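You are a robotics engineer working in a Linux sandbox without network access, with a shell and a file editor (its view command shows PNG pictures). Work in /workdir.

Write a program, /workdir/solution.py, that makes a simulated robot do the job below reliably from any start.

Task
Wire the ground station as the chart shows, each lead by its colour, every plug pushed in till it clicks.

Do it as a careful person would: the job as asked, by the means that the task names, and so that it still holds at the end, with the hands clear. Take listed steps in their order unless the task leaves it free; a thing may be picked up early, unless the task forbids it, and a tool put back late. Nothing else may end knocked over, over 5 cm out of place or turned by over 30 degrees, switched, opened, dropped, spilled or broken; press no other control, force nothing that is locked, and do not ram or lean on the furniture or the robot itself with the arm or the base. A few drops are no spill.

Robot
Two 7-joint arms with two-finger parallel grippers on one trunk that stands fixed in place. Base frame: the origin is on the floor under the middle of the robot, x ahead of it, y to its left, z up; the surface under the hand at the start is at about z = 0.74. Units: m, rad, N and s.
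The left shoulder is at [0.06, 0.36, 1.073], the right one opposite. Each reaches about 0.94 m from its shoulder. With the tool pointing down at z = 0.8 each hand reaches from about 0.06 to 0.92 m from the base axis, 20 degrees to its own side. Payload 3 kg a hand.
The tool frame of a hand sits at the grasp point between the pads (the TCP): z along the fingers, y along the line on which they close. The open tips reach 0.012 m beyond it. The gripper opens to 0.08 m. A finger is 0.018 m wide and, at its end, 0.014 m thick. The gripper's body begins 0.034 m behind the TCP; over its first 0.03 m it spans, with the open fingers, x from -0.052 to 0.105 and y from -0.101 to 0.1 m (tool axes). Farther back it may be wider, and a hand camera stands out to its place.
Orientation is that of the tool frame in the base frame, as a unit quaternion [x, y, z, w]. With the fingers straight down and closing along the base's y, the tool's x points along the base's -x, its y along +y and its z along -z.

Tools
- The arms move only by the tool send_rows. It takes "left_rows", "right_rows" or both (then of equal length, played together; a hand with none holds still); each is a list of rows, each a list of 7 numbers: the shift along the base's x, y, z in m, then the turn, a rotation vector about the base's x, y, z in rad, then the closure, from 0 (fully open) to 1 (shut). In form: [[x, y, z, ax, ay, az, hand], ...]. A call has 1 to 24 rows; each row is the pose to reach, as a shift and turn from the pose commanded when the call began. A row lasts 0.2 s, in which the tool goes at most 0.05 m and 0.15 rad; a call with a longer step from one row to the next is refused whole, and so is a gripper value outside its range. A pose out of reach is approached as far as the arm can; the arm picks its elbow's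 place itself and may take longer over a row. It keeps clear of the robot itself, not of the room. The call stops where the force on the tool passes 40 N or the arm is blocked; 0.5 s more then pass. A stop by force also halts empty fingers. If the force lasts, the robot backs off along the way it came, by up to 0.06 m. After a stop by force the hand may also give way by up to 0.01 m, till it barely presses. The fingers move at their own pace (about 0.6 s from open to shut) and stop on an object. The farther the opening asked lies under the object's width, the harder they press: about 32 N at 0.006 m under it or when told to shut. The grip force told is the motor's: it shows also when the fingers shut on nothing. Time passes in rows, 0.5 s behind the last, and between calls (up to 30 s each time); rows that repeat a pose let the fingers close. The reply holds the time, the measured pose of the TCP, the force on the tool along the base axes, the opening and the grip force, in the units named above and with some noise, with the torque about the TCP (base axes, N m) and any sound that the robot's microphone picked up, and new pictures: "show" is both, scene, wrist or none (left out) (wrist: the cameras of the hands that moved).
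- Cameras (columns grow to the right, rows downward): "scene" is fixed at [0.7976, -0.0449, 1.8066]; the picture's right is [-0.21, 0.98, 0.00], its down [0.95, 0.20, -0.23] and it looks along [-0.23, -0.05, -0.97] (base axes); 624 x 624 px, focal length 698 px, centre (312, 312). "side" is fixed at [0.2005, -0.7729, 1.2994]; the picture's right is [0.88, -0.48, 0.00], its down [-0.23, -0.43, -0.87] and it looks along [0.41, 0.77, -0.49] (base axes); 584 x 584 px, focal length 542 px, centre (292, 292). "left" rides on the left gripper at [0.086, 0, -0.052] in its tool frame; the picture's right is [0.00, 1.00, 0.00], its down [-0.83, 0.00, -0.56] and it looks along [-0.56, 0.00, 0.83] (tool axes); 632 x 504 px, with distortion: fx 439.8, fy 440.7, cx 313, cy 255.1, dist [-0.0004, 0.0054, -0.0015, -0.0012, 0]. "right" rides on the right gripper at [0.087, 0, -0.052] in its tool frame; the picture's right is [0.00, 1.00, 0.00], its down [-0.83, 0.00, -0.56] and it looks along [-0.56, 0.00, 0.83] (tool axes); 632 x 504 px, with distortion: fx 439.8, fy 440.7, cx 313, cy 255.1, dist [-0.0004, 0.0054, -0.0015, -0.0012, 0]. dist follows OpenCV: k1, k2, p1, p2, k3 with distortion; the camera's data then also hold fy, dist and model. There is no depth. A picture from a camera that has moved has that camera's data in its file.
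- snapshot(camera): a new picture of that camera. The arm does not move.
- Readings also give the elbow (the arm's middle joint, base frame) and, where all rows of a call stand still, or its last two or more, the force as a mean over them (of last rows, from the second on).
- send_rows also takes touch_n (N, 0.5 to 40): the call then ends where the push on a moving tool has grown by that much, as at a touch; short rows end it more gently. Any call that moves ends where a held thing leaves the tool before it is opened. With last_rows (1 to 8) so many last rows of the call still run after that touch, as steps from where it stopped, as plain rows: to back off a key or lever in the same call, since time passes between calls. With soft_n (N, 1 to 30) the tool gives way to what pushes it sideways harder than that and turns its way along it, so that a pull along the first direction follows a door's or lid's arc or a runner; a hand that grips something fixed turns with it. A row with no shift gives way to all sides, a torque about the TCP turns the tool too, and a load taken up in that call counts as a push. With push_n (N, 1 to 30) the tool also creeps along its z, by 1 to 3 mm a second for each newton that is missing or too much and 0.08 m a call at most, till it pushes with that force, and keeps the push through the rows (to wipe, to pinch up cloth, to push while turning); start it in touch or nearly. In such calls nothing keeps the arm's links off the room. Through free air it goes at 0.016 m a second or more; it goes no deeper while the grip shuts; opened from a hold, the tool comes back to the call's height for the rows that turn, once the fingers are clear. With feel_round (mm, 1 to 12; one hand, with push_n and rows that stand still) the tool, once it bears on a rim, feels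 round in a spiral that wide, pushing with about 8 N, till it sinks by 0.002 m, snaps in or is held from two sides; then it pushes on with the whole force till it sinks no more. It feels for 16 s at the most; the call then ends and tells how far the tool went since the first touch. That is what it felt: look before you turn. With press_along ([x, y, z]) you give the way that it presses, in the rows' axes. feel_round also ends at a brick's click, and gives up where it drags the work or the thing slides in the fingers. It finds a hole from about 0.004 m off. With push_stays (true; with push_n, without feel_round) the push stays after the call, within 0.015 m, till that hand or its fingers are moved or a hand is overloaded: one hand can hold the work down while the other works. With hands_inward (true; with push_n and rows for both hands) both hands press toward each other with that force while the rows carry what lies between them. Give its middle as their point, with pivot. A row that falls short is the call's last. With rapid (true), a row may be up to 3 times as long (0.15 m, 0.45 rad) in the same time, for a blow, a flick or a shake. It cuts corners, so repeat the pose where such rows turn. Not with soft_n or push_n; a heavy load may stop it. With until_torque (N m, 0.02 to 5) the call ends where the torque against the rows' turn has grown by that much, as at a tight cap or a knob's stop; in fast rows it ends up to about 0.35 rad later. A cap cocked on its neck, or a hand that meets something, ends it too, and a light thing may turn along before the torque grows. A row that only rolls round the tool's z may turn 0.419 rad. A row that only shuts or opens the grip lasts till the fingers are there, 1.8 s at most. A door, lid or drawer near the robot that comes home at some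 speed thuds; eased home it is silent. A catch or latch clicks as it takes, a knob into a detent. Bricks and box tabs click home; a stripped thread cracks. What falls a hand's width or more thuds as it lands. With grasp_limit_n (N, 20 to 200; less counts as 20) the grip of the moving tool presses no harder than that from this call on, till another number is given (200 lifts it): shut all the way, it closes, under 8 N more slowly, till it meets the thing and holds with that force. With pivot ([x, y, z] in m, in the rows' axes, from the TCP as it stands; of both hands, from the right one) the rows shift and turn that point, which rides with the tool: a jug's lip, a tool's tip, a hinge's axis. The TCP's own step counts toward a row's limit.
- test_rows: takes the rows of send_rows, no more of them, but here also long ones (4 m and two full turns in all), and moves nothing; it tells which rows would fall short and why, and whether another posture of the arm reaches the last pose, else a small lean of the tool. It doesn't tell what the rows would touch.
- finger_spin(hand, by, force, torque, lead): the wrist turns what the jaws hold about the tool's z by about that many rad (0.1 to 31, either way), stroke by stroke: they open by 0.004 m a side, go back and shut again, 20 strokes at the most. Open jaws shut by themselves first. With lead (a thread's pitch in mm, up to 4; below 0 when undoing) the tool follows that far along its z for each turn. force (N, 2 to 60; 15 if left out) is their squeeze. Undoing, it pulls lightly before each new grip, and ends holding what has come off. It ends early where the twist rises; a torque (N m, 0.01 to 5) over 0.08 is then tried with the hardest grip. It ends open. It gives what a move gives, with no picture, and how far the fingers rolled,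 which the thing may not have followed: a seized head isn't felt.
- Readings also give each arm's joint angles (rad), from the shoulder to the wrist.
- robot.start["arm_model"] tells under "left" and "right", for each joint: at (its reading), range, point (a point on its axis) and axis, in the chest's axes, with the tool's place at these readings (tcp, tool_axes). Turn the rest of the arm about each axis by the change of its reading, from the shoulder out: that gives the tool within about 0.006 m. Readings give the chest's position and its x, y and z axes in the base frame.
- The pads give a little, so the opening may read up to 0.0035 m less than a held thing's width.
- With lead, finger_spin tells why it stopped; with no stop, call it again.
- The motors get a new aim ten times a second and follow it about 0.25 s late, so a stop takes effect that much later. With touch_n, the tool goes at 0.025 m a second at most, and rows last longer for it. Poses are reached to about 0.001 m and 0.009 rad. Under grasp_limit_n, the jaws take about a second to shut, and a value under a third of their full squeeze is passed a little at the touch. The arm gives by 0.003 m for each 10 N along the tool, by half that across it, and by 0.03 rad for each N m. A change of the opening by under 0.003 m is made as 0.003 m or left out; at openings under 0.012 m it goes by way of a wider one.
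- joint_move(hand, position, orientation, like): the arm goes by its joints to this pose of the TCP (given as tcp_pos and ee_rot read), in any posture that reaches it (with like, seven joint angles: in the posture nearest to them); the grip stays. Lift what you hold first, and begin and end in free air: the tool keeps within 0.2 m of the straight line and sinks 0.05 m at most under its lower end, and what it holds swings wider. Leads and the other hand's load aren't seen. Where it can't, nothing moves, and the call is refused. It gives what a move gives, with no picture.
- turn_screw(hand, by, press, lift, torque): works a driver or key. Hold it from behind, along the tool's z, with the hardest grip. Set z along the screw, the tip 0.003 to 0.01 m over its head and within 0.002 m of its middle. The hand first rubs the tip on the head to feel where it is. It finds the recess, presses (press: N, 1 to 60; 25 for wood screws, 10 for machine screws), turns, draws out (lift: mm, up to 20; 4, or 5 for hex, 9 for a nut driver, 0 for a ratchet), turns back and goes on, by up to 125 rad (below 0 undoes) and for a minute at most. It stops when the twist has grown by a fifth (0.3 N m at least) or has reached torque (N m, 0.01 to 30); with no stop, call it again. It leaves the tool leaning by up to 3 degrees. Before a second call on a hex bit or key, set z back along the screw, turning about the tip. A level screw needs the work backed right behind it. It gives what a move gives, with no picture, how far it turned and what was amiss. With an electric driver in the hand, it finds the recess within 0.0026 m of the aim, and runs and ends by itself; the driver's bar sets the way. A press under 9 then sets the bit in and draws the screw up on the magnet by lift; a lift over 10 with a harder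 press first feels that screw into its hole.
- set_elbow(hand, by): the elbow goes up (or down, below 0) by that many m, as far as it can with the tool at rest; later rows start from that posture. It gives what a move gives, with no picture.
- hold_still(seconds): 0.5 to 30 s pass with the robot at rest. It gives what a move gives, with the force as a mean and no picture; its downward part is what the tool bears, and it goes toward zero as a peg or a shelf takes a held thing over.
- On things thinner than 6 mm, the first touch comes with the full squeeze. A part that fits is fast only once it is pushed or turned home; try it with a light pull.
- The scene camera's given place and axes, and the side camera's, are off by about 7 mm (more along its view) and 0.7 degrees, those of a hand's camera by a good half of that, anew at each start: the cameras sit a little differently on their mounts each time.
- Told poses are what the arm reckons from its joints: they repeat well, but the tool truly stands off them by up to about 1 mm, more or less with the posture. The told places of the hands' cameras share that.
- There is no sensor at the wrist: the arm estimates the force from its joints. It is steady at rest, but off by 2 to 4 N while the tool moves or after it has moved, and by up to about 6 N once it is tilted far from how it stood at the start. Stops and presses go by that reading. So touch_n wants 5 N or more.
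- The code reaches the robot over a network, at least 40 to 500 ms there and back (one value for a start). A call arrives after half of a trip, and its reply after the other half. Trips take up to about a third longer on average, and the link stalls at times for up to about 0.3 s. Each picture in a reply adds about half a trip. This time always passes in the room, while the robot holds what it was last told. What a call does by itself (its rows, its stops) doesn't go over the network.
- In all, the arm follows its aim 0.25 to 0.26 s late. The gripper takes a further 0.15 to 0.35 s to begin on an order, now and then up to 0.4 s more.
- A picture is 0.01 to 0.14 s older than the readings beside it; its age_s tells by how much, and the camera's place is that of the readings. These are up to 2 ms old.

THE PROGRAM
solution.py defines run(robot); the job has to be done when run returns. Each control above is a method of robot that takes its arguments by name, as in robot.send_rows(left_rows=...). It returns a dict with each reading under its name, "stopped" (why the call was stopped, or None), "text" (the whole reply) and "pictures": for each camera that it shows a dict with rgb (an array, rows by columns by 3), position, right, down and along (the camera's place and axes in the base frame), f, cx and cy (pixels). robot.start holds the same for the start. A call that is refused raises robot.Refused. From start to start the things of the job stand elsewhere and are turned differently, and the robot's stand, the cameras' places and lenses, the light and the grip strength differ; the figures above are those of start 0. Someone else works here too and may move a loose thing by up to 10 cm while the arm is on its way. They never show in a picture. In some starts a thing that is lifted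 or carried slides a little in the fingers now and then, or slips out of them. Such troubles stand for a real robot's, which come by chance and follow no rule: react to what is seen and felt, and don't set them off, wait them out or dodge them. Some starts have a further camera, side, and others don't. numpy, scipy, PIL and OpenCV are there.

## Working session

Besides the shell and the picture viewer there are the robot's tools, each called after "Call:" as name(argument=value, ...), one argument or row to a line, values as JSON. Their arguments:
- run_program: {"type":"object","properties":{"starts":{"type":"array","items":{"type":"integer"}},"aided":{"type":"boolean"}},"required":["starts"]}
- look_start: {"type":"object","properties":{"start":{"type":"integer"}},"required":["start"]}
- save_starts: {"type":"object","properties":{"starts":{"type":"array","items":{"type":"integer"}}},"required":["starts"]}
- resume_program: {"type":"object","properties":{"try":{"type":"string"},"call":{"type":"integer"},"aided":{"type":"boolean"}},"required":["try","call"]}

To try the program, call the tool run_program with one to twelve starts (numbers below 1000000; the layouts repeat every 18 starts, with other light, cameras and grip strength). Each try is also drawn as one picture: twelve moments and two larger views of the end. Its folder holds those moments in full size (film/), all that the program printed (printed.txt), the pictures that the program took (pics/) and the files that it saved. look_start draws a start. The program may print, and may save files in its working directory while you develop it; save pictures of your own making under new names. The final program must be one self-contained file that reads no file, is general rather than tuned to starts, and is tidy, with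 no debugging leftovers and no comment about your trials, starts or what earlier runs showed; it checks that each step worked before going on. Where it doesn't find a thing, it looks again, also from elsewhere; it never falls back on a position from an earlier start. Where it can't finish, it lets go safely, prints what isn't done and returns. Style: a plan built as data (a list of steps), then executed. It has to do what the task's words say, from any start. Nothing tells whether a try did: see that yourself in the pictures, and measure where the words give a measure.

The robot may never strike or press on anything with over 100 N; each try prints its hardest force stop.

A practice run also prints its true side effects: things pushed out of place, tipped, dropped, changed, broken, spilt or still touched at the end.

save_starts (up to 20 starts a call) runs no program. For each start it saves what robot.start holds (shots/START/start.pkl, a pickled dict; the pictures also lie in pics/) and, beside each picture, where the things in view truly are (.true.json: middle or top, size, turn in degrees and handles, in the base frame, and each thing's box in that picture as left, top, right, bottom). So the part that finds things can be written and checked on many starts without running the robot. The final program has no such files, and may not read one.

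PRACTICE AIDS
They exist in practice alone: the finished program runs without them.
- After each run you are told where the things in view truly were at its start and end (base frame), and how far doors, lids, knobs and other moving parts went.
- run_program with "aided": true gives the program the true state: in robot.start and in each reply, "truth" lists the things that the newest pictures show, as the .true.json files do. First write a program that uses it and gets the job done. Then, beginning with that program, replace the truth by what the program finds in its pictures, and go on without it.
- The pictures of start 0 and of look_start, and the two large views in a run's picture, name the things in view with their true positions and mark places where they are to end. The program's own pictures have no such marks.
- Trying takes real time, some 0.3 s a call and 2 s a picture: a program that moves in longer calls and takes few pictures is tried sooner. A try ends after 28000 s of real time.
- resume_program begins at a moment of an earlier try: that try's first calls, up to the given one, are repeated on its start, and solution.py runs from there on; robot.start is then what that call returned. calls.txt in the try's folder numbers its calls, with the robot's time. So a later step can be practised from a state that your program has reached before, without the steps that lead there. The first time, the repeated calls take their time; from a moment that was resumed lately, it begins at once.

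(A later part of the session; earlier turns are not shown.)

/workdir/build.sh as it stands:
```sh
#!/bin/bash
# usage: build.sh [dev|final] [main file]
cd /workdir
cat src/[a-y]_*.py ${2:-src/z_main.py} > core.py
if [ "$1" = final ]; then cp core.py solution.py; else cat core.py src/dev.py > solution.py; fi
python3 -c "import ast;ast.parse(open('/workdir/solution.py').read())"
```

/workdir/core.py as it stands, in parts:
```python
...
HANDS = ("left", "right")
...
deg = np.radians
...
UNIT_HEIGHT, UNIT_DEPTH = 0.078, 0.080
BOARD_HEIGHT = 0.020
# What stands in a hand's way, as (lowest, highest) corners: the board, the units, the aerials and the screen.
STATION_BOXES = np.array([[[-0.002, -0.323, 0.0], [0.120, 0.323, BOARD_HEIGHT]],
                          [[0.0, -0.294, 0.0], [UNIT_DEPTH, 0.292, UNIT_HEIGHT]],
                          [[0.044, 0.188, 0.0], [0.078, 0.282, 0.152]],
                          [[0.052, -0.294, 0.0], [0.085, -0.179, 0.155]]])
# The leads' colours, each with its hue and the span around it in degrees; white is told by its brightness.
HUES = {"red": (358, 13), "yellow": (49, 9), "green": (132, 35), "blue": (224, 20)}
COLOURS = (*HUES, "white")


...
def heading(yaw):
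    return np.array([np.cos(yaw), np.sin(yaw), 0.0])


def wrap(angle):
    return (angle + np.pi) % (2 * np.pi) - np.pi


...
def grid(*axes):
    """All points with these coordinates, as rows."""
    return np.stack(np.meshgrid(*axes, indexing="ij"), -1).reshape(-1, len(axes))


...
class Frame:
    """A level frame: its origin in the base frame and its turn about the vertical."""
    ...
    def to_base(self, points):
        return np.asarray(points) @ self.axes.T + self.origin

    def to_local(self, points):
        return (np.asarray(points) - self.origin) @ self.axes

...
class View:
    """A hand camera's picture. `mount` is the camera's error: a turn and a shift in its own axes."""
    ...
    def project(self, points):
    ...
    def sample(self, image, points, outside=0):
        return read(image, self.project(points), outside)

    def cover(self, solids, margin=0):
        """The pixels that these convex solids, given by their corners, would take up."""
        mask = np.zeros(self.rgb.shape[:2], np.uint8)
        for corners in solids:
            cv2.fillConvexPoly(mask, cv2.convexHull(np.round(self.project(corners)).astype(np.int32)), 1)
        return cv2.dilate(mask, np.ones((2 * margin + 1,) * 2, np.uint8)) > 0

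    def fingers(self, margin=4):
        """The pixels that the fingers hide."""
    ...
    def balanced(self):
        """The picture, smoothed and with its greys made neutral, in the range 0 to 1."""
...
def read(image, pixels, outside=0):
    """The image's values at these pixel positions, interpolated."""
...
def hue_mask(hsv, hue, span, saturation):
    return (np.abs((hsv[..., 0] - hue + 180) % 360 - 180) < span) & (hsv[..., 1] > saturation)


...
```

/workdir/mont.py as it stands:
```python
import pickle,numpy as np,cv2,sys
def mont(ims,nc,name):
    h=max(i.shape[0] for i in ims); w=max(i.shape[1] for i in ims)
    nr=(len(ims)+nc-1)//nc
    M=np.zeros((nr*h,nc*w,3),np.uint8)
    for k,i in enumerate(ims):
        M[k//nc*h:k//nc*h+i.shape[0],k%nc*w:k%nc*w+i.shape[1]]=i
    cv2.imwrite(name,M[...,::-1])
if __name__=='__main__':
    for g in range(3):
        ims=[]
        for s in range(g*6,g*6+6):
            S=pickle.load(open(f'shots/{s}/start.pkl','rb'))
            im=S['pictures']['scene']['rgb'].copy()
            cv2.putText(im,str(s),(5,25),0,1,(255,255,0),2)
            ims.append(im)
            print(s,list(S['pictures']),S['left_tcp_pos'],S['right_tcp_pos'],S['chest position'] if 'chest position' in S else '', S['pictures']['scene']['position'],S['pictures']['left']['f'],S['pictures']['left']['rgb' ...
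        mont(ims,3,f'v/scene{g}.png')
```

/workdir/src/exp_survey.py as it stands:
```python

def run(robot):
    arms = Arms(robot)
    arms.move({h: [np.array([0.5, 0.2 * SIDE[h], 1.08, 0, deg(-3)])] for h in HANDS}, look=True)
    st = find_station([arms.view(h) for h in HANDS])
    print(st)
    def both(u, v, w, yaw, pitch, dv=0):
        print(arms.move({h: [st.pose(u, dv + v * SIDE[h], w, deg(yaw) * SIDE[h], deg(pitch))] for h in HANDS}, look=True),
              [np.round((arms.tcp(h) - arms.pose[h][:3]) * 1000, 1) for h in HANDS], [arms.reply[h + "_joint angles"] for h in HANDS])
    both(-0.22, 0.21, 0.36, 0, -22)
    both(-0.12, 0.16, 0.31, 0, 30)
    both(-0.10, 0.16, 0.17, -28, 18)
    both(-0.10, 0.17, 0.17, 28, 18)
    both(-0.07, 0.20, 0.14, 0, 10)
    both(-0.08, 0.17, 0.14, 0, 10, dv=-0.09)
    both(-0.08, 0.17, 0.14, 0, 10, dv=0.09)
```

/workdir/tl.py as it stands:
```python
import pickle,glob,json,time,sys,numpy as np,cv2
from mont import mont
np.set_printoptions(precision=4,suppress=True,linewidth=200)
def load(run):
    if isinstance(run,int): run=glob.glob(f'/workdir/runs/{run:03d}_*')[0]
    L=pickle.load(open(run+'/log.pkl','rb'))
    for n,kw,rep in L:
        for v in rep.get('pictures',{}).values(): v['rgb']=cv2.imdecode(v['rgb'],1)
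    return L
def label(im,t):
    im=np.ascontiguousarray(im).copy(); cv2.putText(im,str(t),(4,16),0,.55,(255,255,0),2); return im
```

View /workdir/v/w.png

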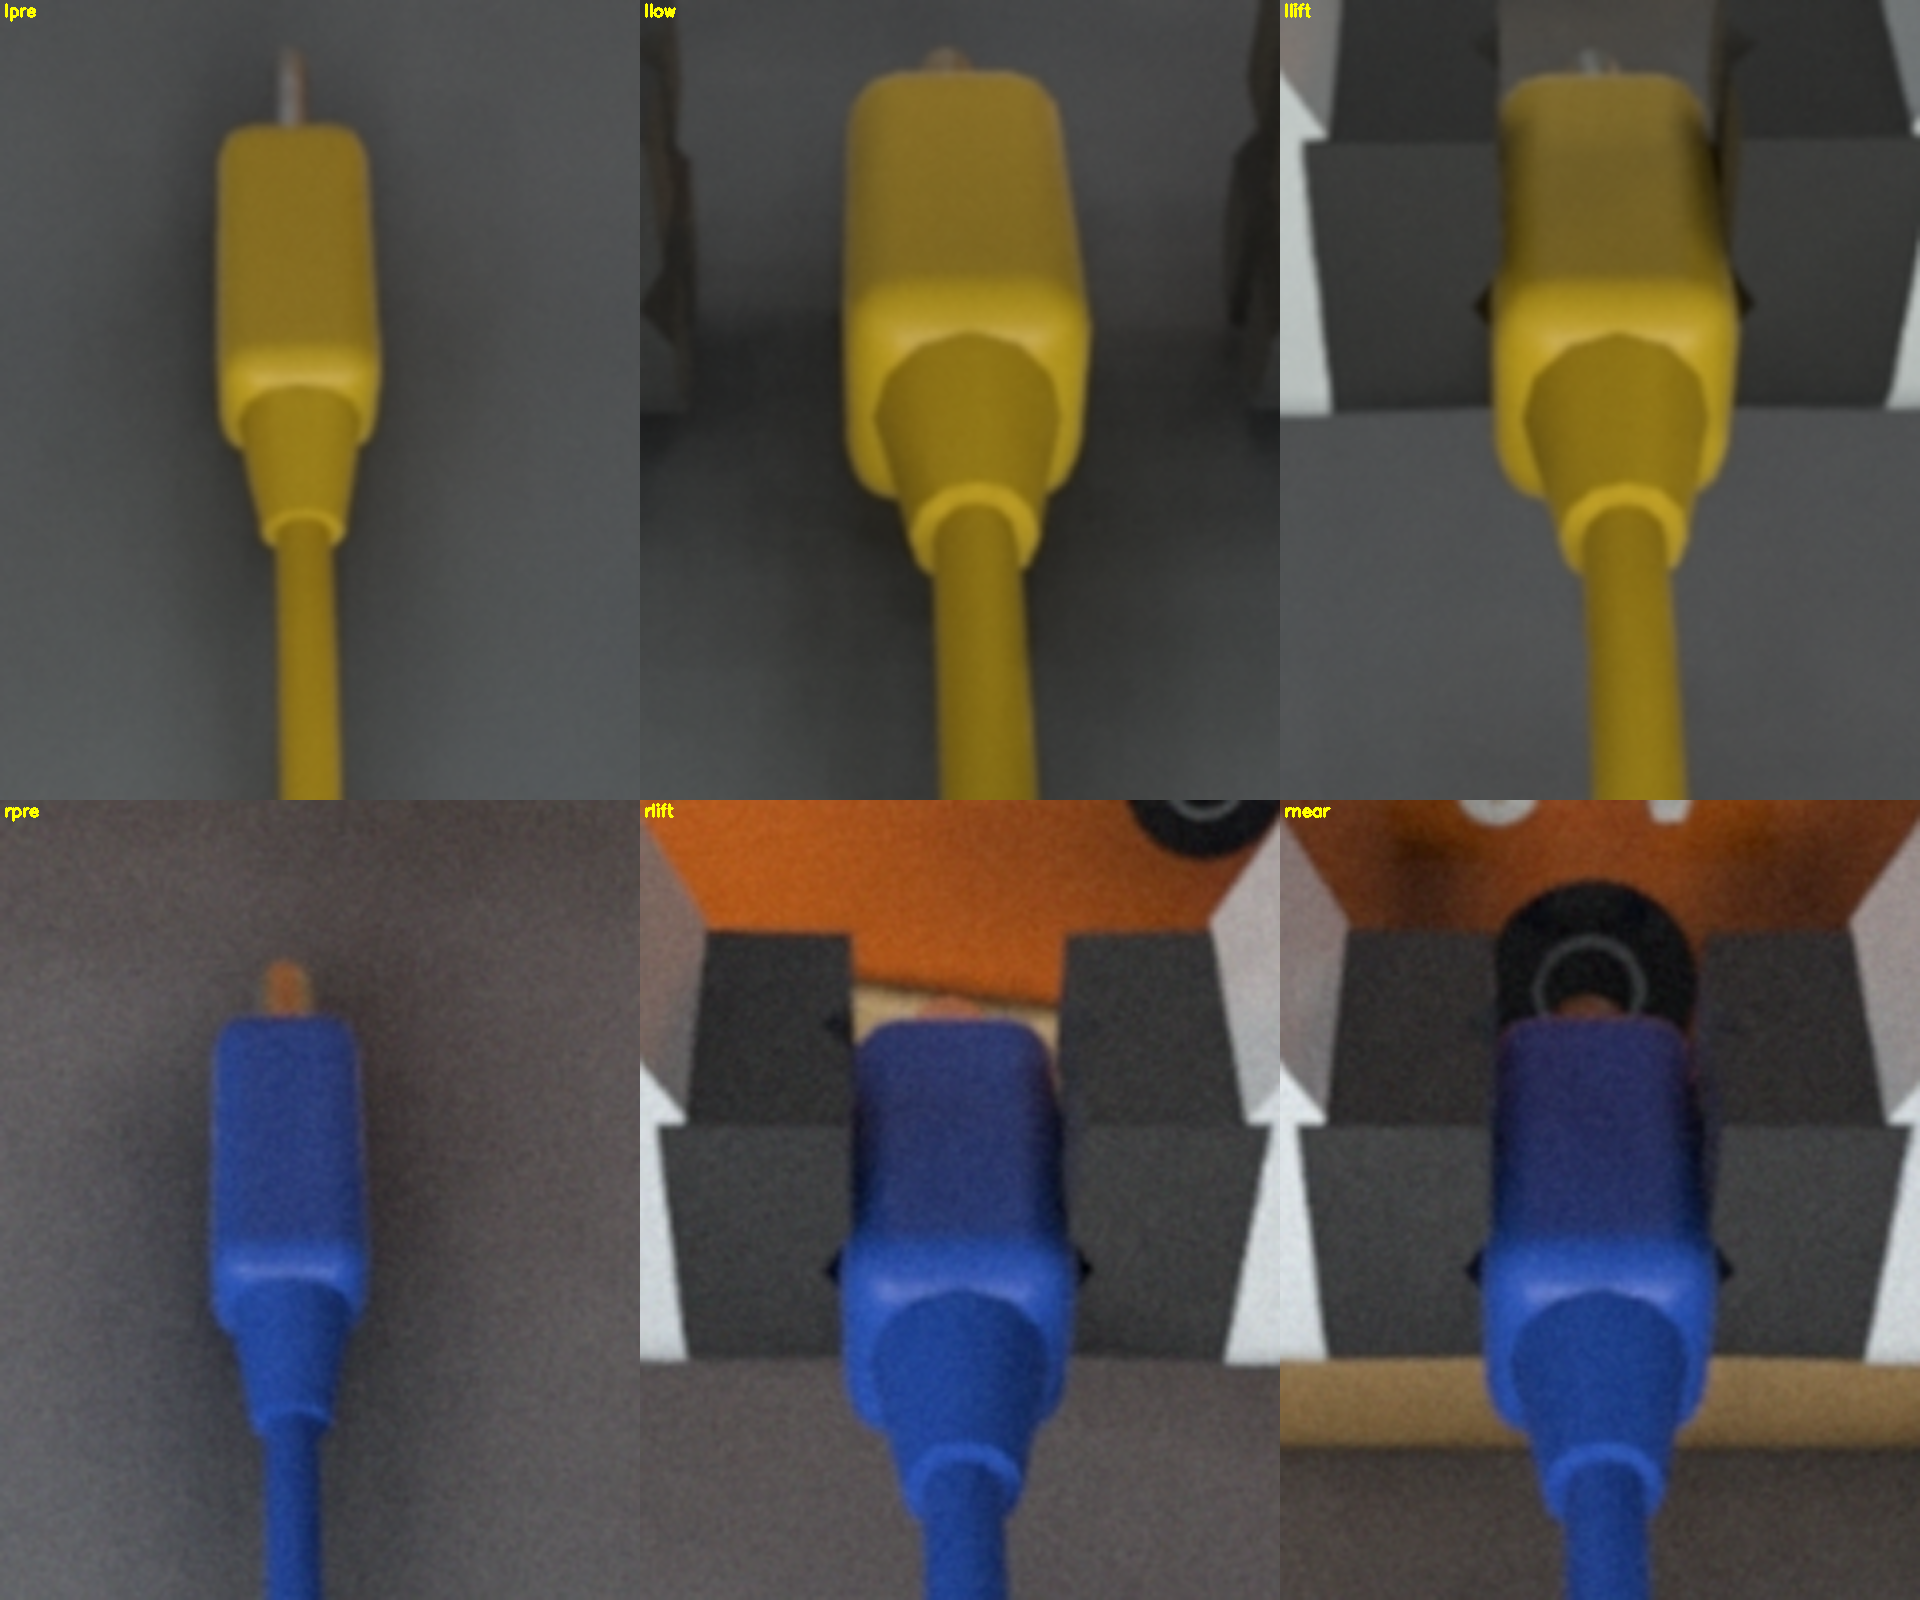

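```bash
cd /workdir && python3 - <<'E'
p='src/a_base.py'; s=open(p).read()
s=s.replace('''HUES = {"red": (358, 13), "yellow": (49, 9), "green": (132, 35), "blue": (224, 20)}
COLOURS = (*HUES, "white")
''','''HUES = {"red": (358, 14), "yellow": (48, 11), "green": (132, 40), "blue": (226, 26)}
COLOURS = (*HUES, "white")
# A plug, from the middle of its square body: pin ahead, boot and cable behind.
PLUG_HALF_LENGTH, PLUG_HALF_WIDTH, BOOT_END = 0.013, 0.006, -0.025
PIN_LENGTH = {"barrel": 0.010, "jack": 0.014}
CABLE_RADIUS = 0.0019
''')
s=s.replace('''BOARD_HEIGHT = 0.020
''','''BOARD_HEIGHT = 0.020
TABLE_EDGE = -0.31
''')
open(p,'w').write(s)
E
cat > src/e_leads.py <<'E'


# ---------------------------------------------------------------- leads

class Sight:
    """A view, with the pixels that each lead takes up and those where no loose lead could be seen."""

    def __init__(self, view, station):
        self.view = view
        self.hidden = view.fingers(margin=0) | view.cover([station.to_base(grid(*box.T)) for box in STATION_BOXES], 1)
        image = view.balanced()
        hsv = cv2.cvtColor(image, cv2.COLOR_RGB2HSV)
        self.masks = {colour: half_level(np.ptp(image, axis=2) * hue_mask(hsv, hue, span, 0.3), 0.07)
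                      for colour, (hue, span) in HUES.items()}
        level = image.min(axis=2)
        unlike_table = view.fingers(margin=10) | self.hidden | (hsv[..., 1] > 0.2)
        table = np.where(unlike_table, np.median(level[~unlike_table]) if not unlike_table.all() else 1, level)
        table = cv2.medianBlur(np.clip(255 * table[::4, ::4], 1, 255).astype(np.uint8), 41)
        table = cv2.resize(table, level.shape[::-1]).astype(np.float32) / 255
        self.masks["white"] = half_level((level / table - 1) * (hsv[..., 1] < 0.22), 0.22)
        self.leads = np.any(list(self.masks.values()), axis=0) & ~self.hidden

    def evidence(self, colour):
        """Per pixel: 1 where this lead shows, -1 where the bare table does, else 0."""
        return np.where(self.hidden, 0, np.where(self.masks[colour], 1, self.leads - 1.0)).astype(np.float32)


def half_level(strength, least):
    """The pixels of a blurred patch that reach about half of its strength."""
    strength = strength.astype(np.float32)
    return (strength > least) & (strength > 0.42 * cv2.dilate(strength, np.ones((5, 5), np.uint8)))


def place(plug, points):
    """Base coordinates of points on a plug, whose pose is (x, y, z, yaw, pitch) with the pin up for pitch > 0."""
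    return np.asarray(points) @ Rotation.from_euler("ZY", [plug[3], -plug[4]]).as_matrix().T + plug[:3]


def plug_parts():
    """The body, the boot and the cable's first stretch, each as the points that span it."""
    rounding, turns = 0.0025, np.arange(16) * np.pi / 8
    ball = np.array([[np.sin(a), np.cos(a) * np.cos(b), np.cos(a) * np.sin(b)]
                     for a in np.linspace(-np.pi / 2, np.pi / 2, 9) for b in turns])
    core = np.array([PLUG_HALF_LENGTH, PLUG_HALF_WIDTH, PLUG_HALF_WIDTH]) - rounding
    body = rounding * ball + core * np.where(ball < 0, -1, 1)

    def ring(x, radius):
        return np.column_stack([np.full(16, x), radius * np.cos(turns), radius * np.sin(turns)])

    return (body, np.vstack([ring(-PLUG_HALF_LENGTH, 0.0045), ring(BOOT_END, 0.0028)]),
            np.vstack([ring(BOOT_END, CABLE_RADIUS), ring(BOOT_END - 0.012, CABLE_RADIUS)]))


PLUG_PARTS = plug_parts()


def plug_outline(view, plug):
    """The points of body and boot that make the plug's outline in a view."""
    solids = [place(plug, part) for part in PLUG_PARTS]
    outline = []
    for index, count in enumerate((90, 60)):
        pixels = view.project(solids[index]).astype(np.float32)
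        loop = cv2.convexHull(pixels, returnPoints=False)[:, 0]
        loop = np.append(loop, loop[0])
        run = np.append(0, np.cumsum(np.linalg.norm(np.diff(pixels[loop], axis=0), axis=1)))
        points = np.column_stack([np.interp(np.linspace(0, run[-1], count), run, coordinate)
                                  for coordinate in PLUG_PARTS[index][loop].T])
        inner = view.sample(view.cover(solids[:index] + solids[index + 1:]), place(plug, points))
        outline.append(points[inner < 0.5])
    return np.vstack(outline)


def fit_plug(sight, colour, guess, spread):
    """The plug's pose near a guess, and the share of its outline that the picture bears out."""
    view, own = sight.view, sight.masks[colour].astype(np.uint8)
    depth = cv2.distanceTransform(own, cv2.DIST_L2, 5) - cv2.distanceTransform(1 - own, cv2.DIST_L2, 5) + 0.5 - own
    depth = cv2.GaussianBlur(depth.astype(np.float32), (0, 0), 0.8)
    doubtful = cv2.dilate((sight.leads & (own == 0)).astype(np.uint8), np.ones((5, 5), np.uint8))
    millimetre = 0.001 * view.focal[0] / np.linalg.norm(guess[:3] - view.position)
    change = np.zeros(5)

    def misses(change, points):
        return view.sample(depth, place(guess + spread * change, points), outside=-20)

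    for tolerance in (2.0, 1.0, 0.5):
        plug = guess + spread * change
        outline = plug_outline(view, plug)
        points = outline[view.sample(doubtful, place(plug, outline), outside=1) == 0]
        scale = 0.5 + 0.5 * tolerance * millimetre

        def residuals(change):
            miss = misses(change, points) / scale
            return np.append(0.8 * miss / np.sqrt(np.sqrt(1 + miss ** 4)), change)

        def slopes(change):
            return np.column_stack([(residuals(change + step) - residuals(change - step)) / (2 * step.max())
                                    for step in np.diag(FIT_STEPS / spread)])

        change = least_squares(residuals, change, slopes, max_nfev=12).x
    close = np.abs(misses(change, points)) < 0.8 + 0.3 * millimetre
    return guess + spread * change, close.sum() / (0.5 * (len(points) + len(outline)))


FIT_STEPS = np.array([0.0003, 0.0003, 0.0003, 0.02, 0.02])
LYING = np.array([0.01, 0.01, 0.001, 0.3, 0.04])
# Points on a plug and around it, with what it counts for that they show its colour.
PLUG_PATTERN = ((grid(np.linspace(-0.010, 0.010, 6), [-0.0045, -0.003, 0.003, 0.0045], [0.0]), 1.0),
                (grid(np.linspace(-0.042, -0.016, 10), [0.0], [-0.001]), 0.5),
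                (grid(np.linspace(-0.012, 0.012, 6), [-0.0125, 0.0125], [0.0]), -0.4),
                (grid(np.linspace(-0.040, -0.022, 5), [-0.008, 0.008], [0.0]), -0.3),
                (grid(np.linspace(0.021, 0.033, 4), [-0.005, -0.002, 0.002, 0.005], [0.0]), -0.4))


def find_plugs(sight, colour, station):
    """The loose plugs of a colour in a sight, each with the share of its outline that was seen."""
    view, evidence = sight.view, sight.evidence(colour)
    own = np.maximum(evidence, 0)
    spots = station.to_base(grid(np.arange(TABLE_EDGE - 0.02, 0.2, 0.002), np.arange(-0.7, 0.7, 0.002),
                                 [PLUG_HALF_WIDTH]))
    spots = spots[view.sample(evidence, spots, outside=-1) > -0.5]
    spots = spots[view.sample(own, spots[:, None] + grid(*[[-0.004, 0, 0.004]] * 2, [0])).mean(axis=1) > 0.4]
    if not len(spots):
        return []
    yaws = deg(np.arange(-180, 180, 10))
    scores = np.zeros((len(spots), len(yaws)))
    for points, weight in PLUG_PATTERN:
        turned = np.array([place(np.array([0, 0, 0, yaw, 0]), points) for yaw in yaws])
        scores += weight * view.sample(evidence if weight > 0 else 2 * own, spots[:, None, None] + turned).mean(axis=2)
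    found = []
    for _ in range(5):
        spot, yaw = np.unravel_index(scores.argmax(), scores.shape)
        if scores[spot, yaw] < 0.6:
            break
        plug, seen = fit_plug(sight, colour, np.array([*spots[spot], yaws[yaw], 0.0]), LYING)
        if seen > 0.45:
            found.append((plug, seen, scores[spot, yaw]))
        scores[np.linalg.norm(spots - spots[spot], axis=1) < 0.011] = -1
        scores[np.linalg.norm(spots - place(plug, [-0.012, 0, 0]), axis=1) < 0.011] = -1
    return found
E
./build.sh dev src/exp_survey.py
cat > t3.py <<'E'
from tl import *
from core import *
D=pickle.load(open('cal.pkl','rb'))
def truth_plugs(rep,c):
    out=[]
    for t in rep['truth']:
        if t['name']==c+' plug':
            yaw=np.radians(t['yaw']+90); p=np.array(t['centre'])
            out.append(np.r_[p+heading(yaw)*(0.025-t['size'][2]/2),yaw])
    return out
E=[];T=0;N=0
for s in [1,2,3,4,7,9,10,13,15,17]:
    L=load(f'runs/005_start{s}')
    for i in (1,2,6,7):
      for h in HANDS:
        rep=L[i][2]; st=D[s,h][1]
        t0=time.time(); S=Sight(View(rep,h,D[s,h][0]),st); t1=time.time()
        for c in COLOURS:
            F=find_plugs(S,c,st); TP=truth_plugs(rep,c)
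            for p,q,sc in F:
                d=[np.linalg.norm(t[:2]-p[:2]) for t in TP]
                if d and min(d)<.008:
                    t=TP[int(np.argmin(d))]; e=Frame(t[:3],t[3]).to_local(p[:3])*1000
                    ey=np.degrees(wrap(p[3]-t[3]))
                    E.append([i,*e,ey,np.degrees(p[4]),q,sc])
                    if abs(ey)>8 or q<.65: print('odd',s,i,h,c,np.round(E[-1],2),S.view.project(p[:3]).round())
                else: print('FP',s,i,h,c,st.to_local(p[:3]),round(q,2),round(sc,2),S.view.project(p[:3]).round())
            for t in TP:
                P=place(np.r_[t,0],[[.014,0,.006],[-.03,0,0],[0,.008,0],[0,-.008,0]])
                if not S.view.sample(S.hidden,P,1).any() and not any(np.linalg.norm(t[:2]-p[:2])<.008 for p,_,_ in F): print('MISS',s,i,h,c,S.view.project(t[:3]).round())
        T+=np.array([t1-t0,time.time()-t1]);N+=1
E=np.array(E)
for i in (1,2,6,7):
    e=E[E[:,0]==i][:,1:]; print(i,len(e),'mean',e.mean(0).round(2),'sd',e.std(0).round(2),'min',e.min(0).round(2))
print(T/N)
E
python3 t3.py
```

```text
odd 1 1 left yellow [ 1.    0.69  1.03  0.01 -0.88 -0.14  0.59  0.96] [309. 167.]
FP 1 1 left white [0.1954 0.2068 0.0061] 0.51 0.87 [403. 375.]
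odd 1 1 right white [ 1.   -1.71  2.74 -0.46  3.41  0.63  0.59  1.44] [452. 117.]
odd 1 2 left yellow [ 2.    0.5  -0.4   0.09  0.9  -0.07  0.6   1.01] [197. 355.]
odd 1 2 right yellow [ 2.    0.37  1.25 -0.3  -1.46 -0.45  0.65  1.5 ] [601. 354.]
odd 1 6 left red [ 6.    0.64  0.49 -0.7  -0.28 -0.13  0.56  1.5 ] [334. 144.]
odd 1 6 left red [ 6.   -0.71 -0.4   2.3  -1.07  0.77  0.56  1.45] [550. 101.]
odd 1 6 left red [ 6.    0.86  0.48 -0.97 -0.34 -0.28  0.56  1.16] [334. 144.]
odd 1 6 left yellow [ 6.    1.41  0.3  -0.01 -0.93 -0.22  0.54  1.5 ] [ 42. 121.]
odd 1 6 left yellow [ 6.    0.87 -1.18  0.31  0.5   0.38  0.56  1.5 ] [242. 201.]
odd 1 6 left yellow [ 6.    1.29  0.13 -0.02 -0.26 -0.3   0.58  1.17] [244. 202.]
odd 1 6 left yellow [ 6.    1.45  0.25 -0.12 -0.91 -0.2   0.55  0.78] [ 42. 121.]
odd 1 6 right white [ 6.   -0.95  0.25 -0.06 -2.   -0.52  0.45  0.63] [339.  -0.]
odd 1 7 left yellow [ 7.    0.82  0.48  0.37 -1.22  0.27  0.56  1.49] [329. 141.]
odd 1 7 left yellow [ 7.    0.28 -0.47  0.54 -1.44  0.68  0.63  1.11] [484. 216.]
odd 1 7 left yellow [ 7.    0.92  0.54  0.22 -1.14  0.21  0.56  1.06] [330. 141.]
FP 1 7 left white [-0.0353  0.2411  0.0061] 0.46 1.08 [625. 215.]
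FP 2 1 left red [0.1987 0.1774 0.0061] 0.59 1.21 [298. 348.]
FP 2 1 left red [0.2001 0.1556 0.006 ] 0.58 0.9 [280. 348.]
odd 2 1 right blue [ 1.    0.35  0.46 -0.07  2.08  0.26  0.6   1.01] [623. 169.]
odd 2 2 right yellow [ 2.    0.16 -0.   -0.45  2.17 -0.38  0.63  1.05] [621. 265.]
odd 2 6 left yellow [ 6.   -0.16 -1.79  0.91 -0.01  0.72  0.54  1.25] [267.  62.]
FP 2 6 left white [0.1024 0.3608 0.0059] 0.51 1.2 [536. 353.]
odd 2 7 right green [7.   0.09 0.3  1.05 0.75 0.46 0.64 1.  ] [315.  31.]
odd 2 7 right white [ 7.   -0.07  3.36 -0.31  5.86 -0.56  0.56  0.75] [486. 207.]
odd 3 1 left white [ 1.   -1.12 -2.79 -0.14  1.77 -0.15  0.48  1.13] [  9. 280.]
odd 3 6 left red [ 6.   -0.04 -0.18  1.82 -1.46  0.57  0.64  1.2 ] [504.  72.]
odd 3 6 right blue [ 6.   -0.32  0.11 -0.74  1.01  0.56  0.47  0.86] [626. 137.]
FP 3 6 right white [ 0.1766 -0.4267  0.0061] 0.98 1.0 [ 38. 414.]
odd 3 6 right white [ 6.   -0.29  1.96 -0.89  5.19 -0.13  0.56  0.77] [487. 151.]
FP 4 1 left red [0.0136 0.3365 0.006 ] 0.46 0.69 [551. 214.]
odd 4 1 left yellow [ 1.   -0.13 -0.37 -0.07 -0.33 -0.07  0.57  1.09] [315.  78.]
FP 4 1 left white [ 0.1946 -0.2289  0.006 ] 0.46 0.8 [ 38. 347.]
odd 4 1 right white [ 1.   -1.74  4.95 -0.54  9.93  0.23  0.53  1.26] [586.  55.]
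odd 4 1 right white [ 1.   -2.01  2.19 -0.65  8.94 -0.57  0.45  1.02] [495.  23.]
odd 4 6 left yellow [ 6.   -0.84  0.21  0.83 -0.68  1.96  0.6   1.5 ] [256. 135.]
odd 4 7 left yellow [ 7.   -0.2   0.48  1.36 -1.64  0.77  0.65  1.2 ] [355.  58.]
FP 7 2 left yellow [-0.2332  0.0879  0.006 ] 0.52 0.6 [185. 206.]
odd 7 2 right yellow [ 2.   -2.55  0.05  0.08 -3.    1.09  0.61  0.68] [631. 323.]
odd 7 6 left yellow [ 6.    0.35 -0.84  1.91  1.2  -0.11  0.54  0.92] [107.  21.]
FP 7 6 left white [0.1043 0.3672 0.0059] 0.56 0.94 [542. 360.]
odd 7 6 right green [ 6.    0.7   0.15 -0.62  0.05  0.15  0.57  0.9 ] [405.  20.]
FP 7 6 right white [ 0.1703 -0.4089  0.0063] 0.65 1.11 [ 38. 407.]
FP 7 6 right white [ 0.188  -0.424   0.0061] 0.49 0.68 [ 28. 417.]
FP 7 6 right white [ 0.1658 -0.4006  0.0063] 0.49 0.63 [ 46. 404.]
odd 7 7 left yellow [ 7.    0.69 -1.25  0.63  0.97  0.44  0.48  1.1 ] [445.  50.]
odd 7 7 right green [ 7.    1.06  0.5  -1.08  0.45  0.37  0.64  1.13] [562.  49.]
FP 9 1 left white [0.2047 0.1745 0.006 ] 0.78 0.73 [336. 389.]
odd 9 1 right blue [ 1.   -1.8   0.06  0.09  0.72  0.51  0.59  1.5 ] [623. 141.]
odd 9 1 right blue [ 1.   -1.27  0.33 -0.4   0.97 -0.02  0.6   0.84] [623. 141.]
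FP 9 1 right white [ 0.1449 -0.6021  0.0061] 0.48 0.87 [ 19. 352.]
odd 9 7 left yellow [ 7.    0.27  0.53  0.55 -0.22  1.06  0.57  1.5 ] [478. 119.]
odd 9 7 left blue [ 7.    0.04 -0.04  0.71  2.07  0.47  0.59  1.1 ] [160.  50.]
odd 10 1 left yellow [ 1.   -2.61  0.45 -0.38  2.21  0.61  0.61  1.5 ] [65. 80.]
odd 10 1 left yellow [ 1.   -0.11  0.5  -0.2  -0.78 -0.53  0.62  1.17] [65. 83.]
odd 10 1 right yellow [ 1.    1.9  -0.76 -1.12  2.28 -0.61  0.5   0.91] [627. 104.]
odd 10 1 right yellow [ 1.    1.51 -0.54 -0.31 -0.15 -0.34  0.65  0.9 ] [544.  83.]
odd 10 2 left yellow [ 2.    0.18  1.17 -0.01 -1.26 -0.08  0.63  1.07] [267. 306.]
FP 10 6 left white [0.1917 0.4382 0.0059] 0.52 0.84 [595. 419.]
FP 10 6 left white [0.1239 0.3818 0.0056] 0.82 0.75 [559. 376.]
FP 10 6 left white [0.1279 0.3649 0.0057] 0.56 0.6 [534. 379.]
odd 10 7 right white [ 7.    1.41  1.39 -1.52  4.58 -1.31  0.59  0.83] [568.  99.]
odd 13 2 right yellow [ 2.   -0.1  -1.05 -0.04 -2.1   0.26  0.65  1.05] [601. 357.]
FP 13 6 left white [0.1924 0.4305 0.0059] 0.65 0.86 [593. 416.]
odd 13 7 left yellow [ 7.    0.25 -0.04 -0.28  1.15  2.76  0.61  1.5 ] [161. 143.]
odd 13 7 left yellow [ 7.    0.28 -0.04 -0.31  1.05  2.64  0.6   1.06] [161. 143.]
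odd 13 7 left blue [ 7.    0.53 -0.22  0.45  1.15  0.45  0.58  1.3 ] [275.  85.]
FP 15 1 left red [0.0706 0.3391 0.0061] 0.54 0.7 [448. 299.]
odd 15 1 left yellow [ 1.   -0.35  1.27 -0.23  0.18  0.87  0.65  1.08] [250. 184.]
odd 15 1 left white [ 1.   -0.5  -1.46 -0.4  -6.57 -0.34  0.63  1.5 ] [  7. 172.]
odd 15 1 right white [ 1.   -0.25  1.74 -0.99  6.99  0.02  0.62  1.23] [531. 184.]
FP 15 1 right white [ 0.1901 -0.0697  0.006 ] 0.46 0.8 [424. 376.]
odd 15 1 right white [ 1.   -0.18  1.74 -0.96  7.06 -0.11  0.62  0.64] [531. 184.]
odd 15 2 left white [ 2.   -0.57 -2.08 -0.76 -6.33 -1.46  0.62  1.07] [110. 367.]
odd 15 2 left white [ 2.   -0.51 -1.55 -0.52 -6.75 -0.34  0.62  0.77] [ 25. 355.]
odd 15 2 right yellow [ 2.    0.15 -1.97 -0.79  2.25 -0.38  0.52  0.85] [630. 367.]
odd 15 2 right white [ 2.   -0.69  1.81 -1.05  8.46 -0.51  0.58  1.16] [506. 369.]
odd 15 6 left red [  6.    -1.29   0.91   0.58 179.14  -0.6    0.78   0.76] [532. 340.]
FP 15 6 left white [0.178  0.4295 0.0059] 0.73 0.8 [592. 408.]
FP 15 6 left white [0.1568 0.4089 0.0061] 0.57 0.69 [578. 395.]
odd 15 7 left blue [ 7.    1.06  0.92 -0.32 -0.64  0.46  0.49  0.83] [  6. 134.]
odd 15 7 right green [ 7.    0.43  0.24 -0.01  1.57  0.07  0.53  0.92] [92. 14.]
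FP 17 1 left white [0.1742 0.0344 0.006 ] 0.52 1.02 [ 85. 302.]
FP 17 1 right red [0.1853 0.2463 0.0061] 0.51 1.14 [625. 311.]
odd 17 1 right yellow [ 1.    0.47  2.11  0.73 -1.55  0.1   0.61  1.5 ] [579.  54.]
odd 17 1 right yellow [ 1.    0.52  2.16  0.64 -1.57  0.13  0.61  0.76] [579.  54.]
odd 17 1 right blue [ 1.   -1.09  1.    0.54 -2.25 -0.32  0.54  0.83] [446.   9.]
FP 17 1 right white [ 0.1889 -0.1183  0.0061] 0.47 0.74 [301. 316.]
odd 17 2 left white [ 2.   -0.72 -3.33 -0.52 -8.86 -0.41  0.53  0.99] [ -1. 378.]
odd 17 6 left red [ 6.   -2.84 -0.36  1.92 -0.99  2.16  0.63  1.5 ] [585. 108.]
odd 17 6 left red [ 6.   -2.92 -0.4   2.05 -1.05  2.26  0.64  1.17] [585. 108.]
odd 17 6 left yellow [ 6.   -1.17  0.27  0.1   0.64  0.09  0.64  0.67] [ 95. 116.]
odd 17 7 left yellow [ 7.   -0.71  0.08  0.11  0.64  0.12  0.61  1.5 ] [375. 140.]
odd 17 7 left yellow [ 7.   -0.4  -0.05 -0.33  0.5  -0.09  0.58  1.08] [375. 140.]
odd 17 7 left blue [ 7.   -1.73 -0.84  0.77  1.6   0.47  0.61  1.2 ] [92. 63.]
1 213 mean [-0.91  0.21  0.05  0.05  0.6   0.86  1.22] sd [1.19 1.06 0.56 1.73 1.11 0.14 0.29] min [-4.81 -2.79 -1.64 -6.57 -2.7   0.45  0.6 ]
2 242 mean [-1.24  0.07  0.01 -0.    0.71  0.89  1.22] sd [1.11 1.2  0.52 1.59 1.09 0.12 0.28] min [-4.96 -3.33 -1.77 -8.86 -2.26  0.52  0.63]
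6 80 mean [-0.58  0.19  0.89  2.18  0.98  0.8   1.23] sd [ 0.98  0.78  0.98 19.94  1.28  0.16  0.26] min [-2.92 -2.64 -0.97 -2.69 -2.22  0.45  0.63]
7 84 mean [-0.69  0.35  1.    0.23  1.29  0.83  1.27] sd [0.96 0.89 0.94 1.5  1.36 0.15 0.22] min [-3.08 -1.95 -1.59 -4.03 -1.96  0.48  0.75]
[0.1392 0.6298]
```

```bash
cd /workdir && cat > vz.py <<'E'
from tl import *
from core import *
def overlay(S,c,plugs,centre=None,half=None,zoom=None,size=400):
    v=S.view
    if centre is None: centre=v.project(plugs[0][:3])
    if half is None: half=int(0.035*440/np.linalg.norm(plugs[0][:3]-v.position))
    z=size/(2*half)
    M=np.array([[-z,0,size/2+z*centre[0]],[0,-z,size/2+z*centre[1]]])
    im=cv2.warpAffine(v.rgb,M,(size,size),flags=cv2.INTER_CUBIC)
    m=cv2.warpAffine(S.masks[c].astype(np.uint8),M,(size,size),flags=cv2.INTER_NEAREST)
    im[cv2.morphologyEx(m,cv2.MORPH_GRADIENT,np.ones((2,2),np.uint8))>0]=(0,255,255)
    for p in plugs:
        for q in v.project(place(p,plug_outline(v,p))):
            cv2.circle(im,tuple(np.round(M@np.r_[q,1]).astype(int).tolist()),1,(255,0,255),-1)
    return im
E
cat > m4.py <<'E'
from vz import *
D=pickle.load(open('cal.pkl','rb'))
ims=[]
for s,i,h,c in [(1,6,'left','red'),(1,6,'left','yellow'),(1,2,'left','yellow'),(15,2,'right','white'),(2,7,'right','white'),(15,6,'left','red'),(17,6,'left','red'),(9,7,'left','yellow'),(7,2,'left','yellow'),(4,1,'right','white')]:
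    L=load(f'runs/005_start{s}'); st=D[s,h][1]; S=Sight(View(L[i][2],h,D[s,h][0]),st)
    for p,q,sc in sorted(find_plugs(S,c,st),key=lambda t:t[1])[:2]:
        ims.append(label(overlay(S,c,[p],size=380),f'{s} {i} {q:.2f} {sc:.2f}'))
mont(ims,5,'v/w.png')
E
python3 m4.py
```

```text
(no output)
```

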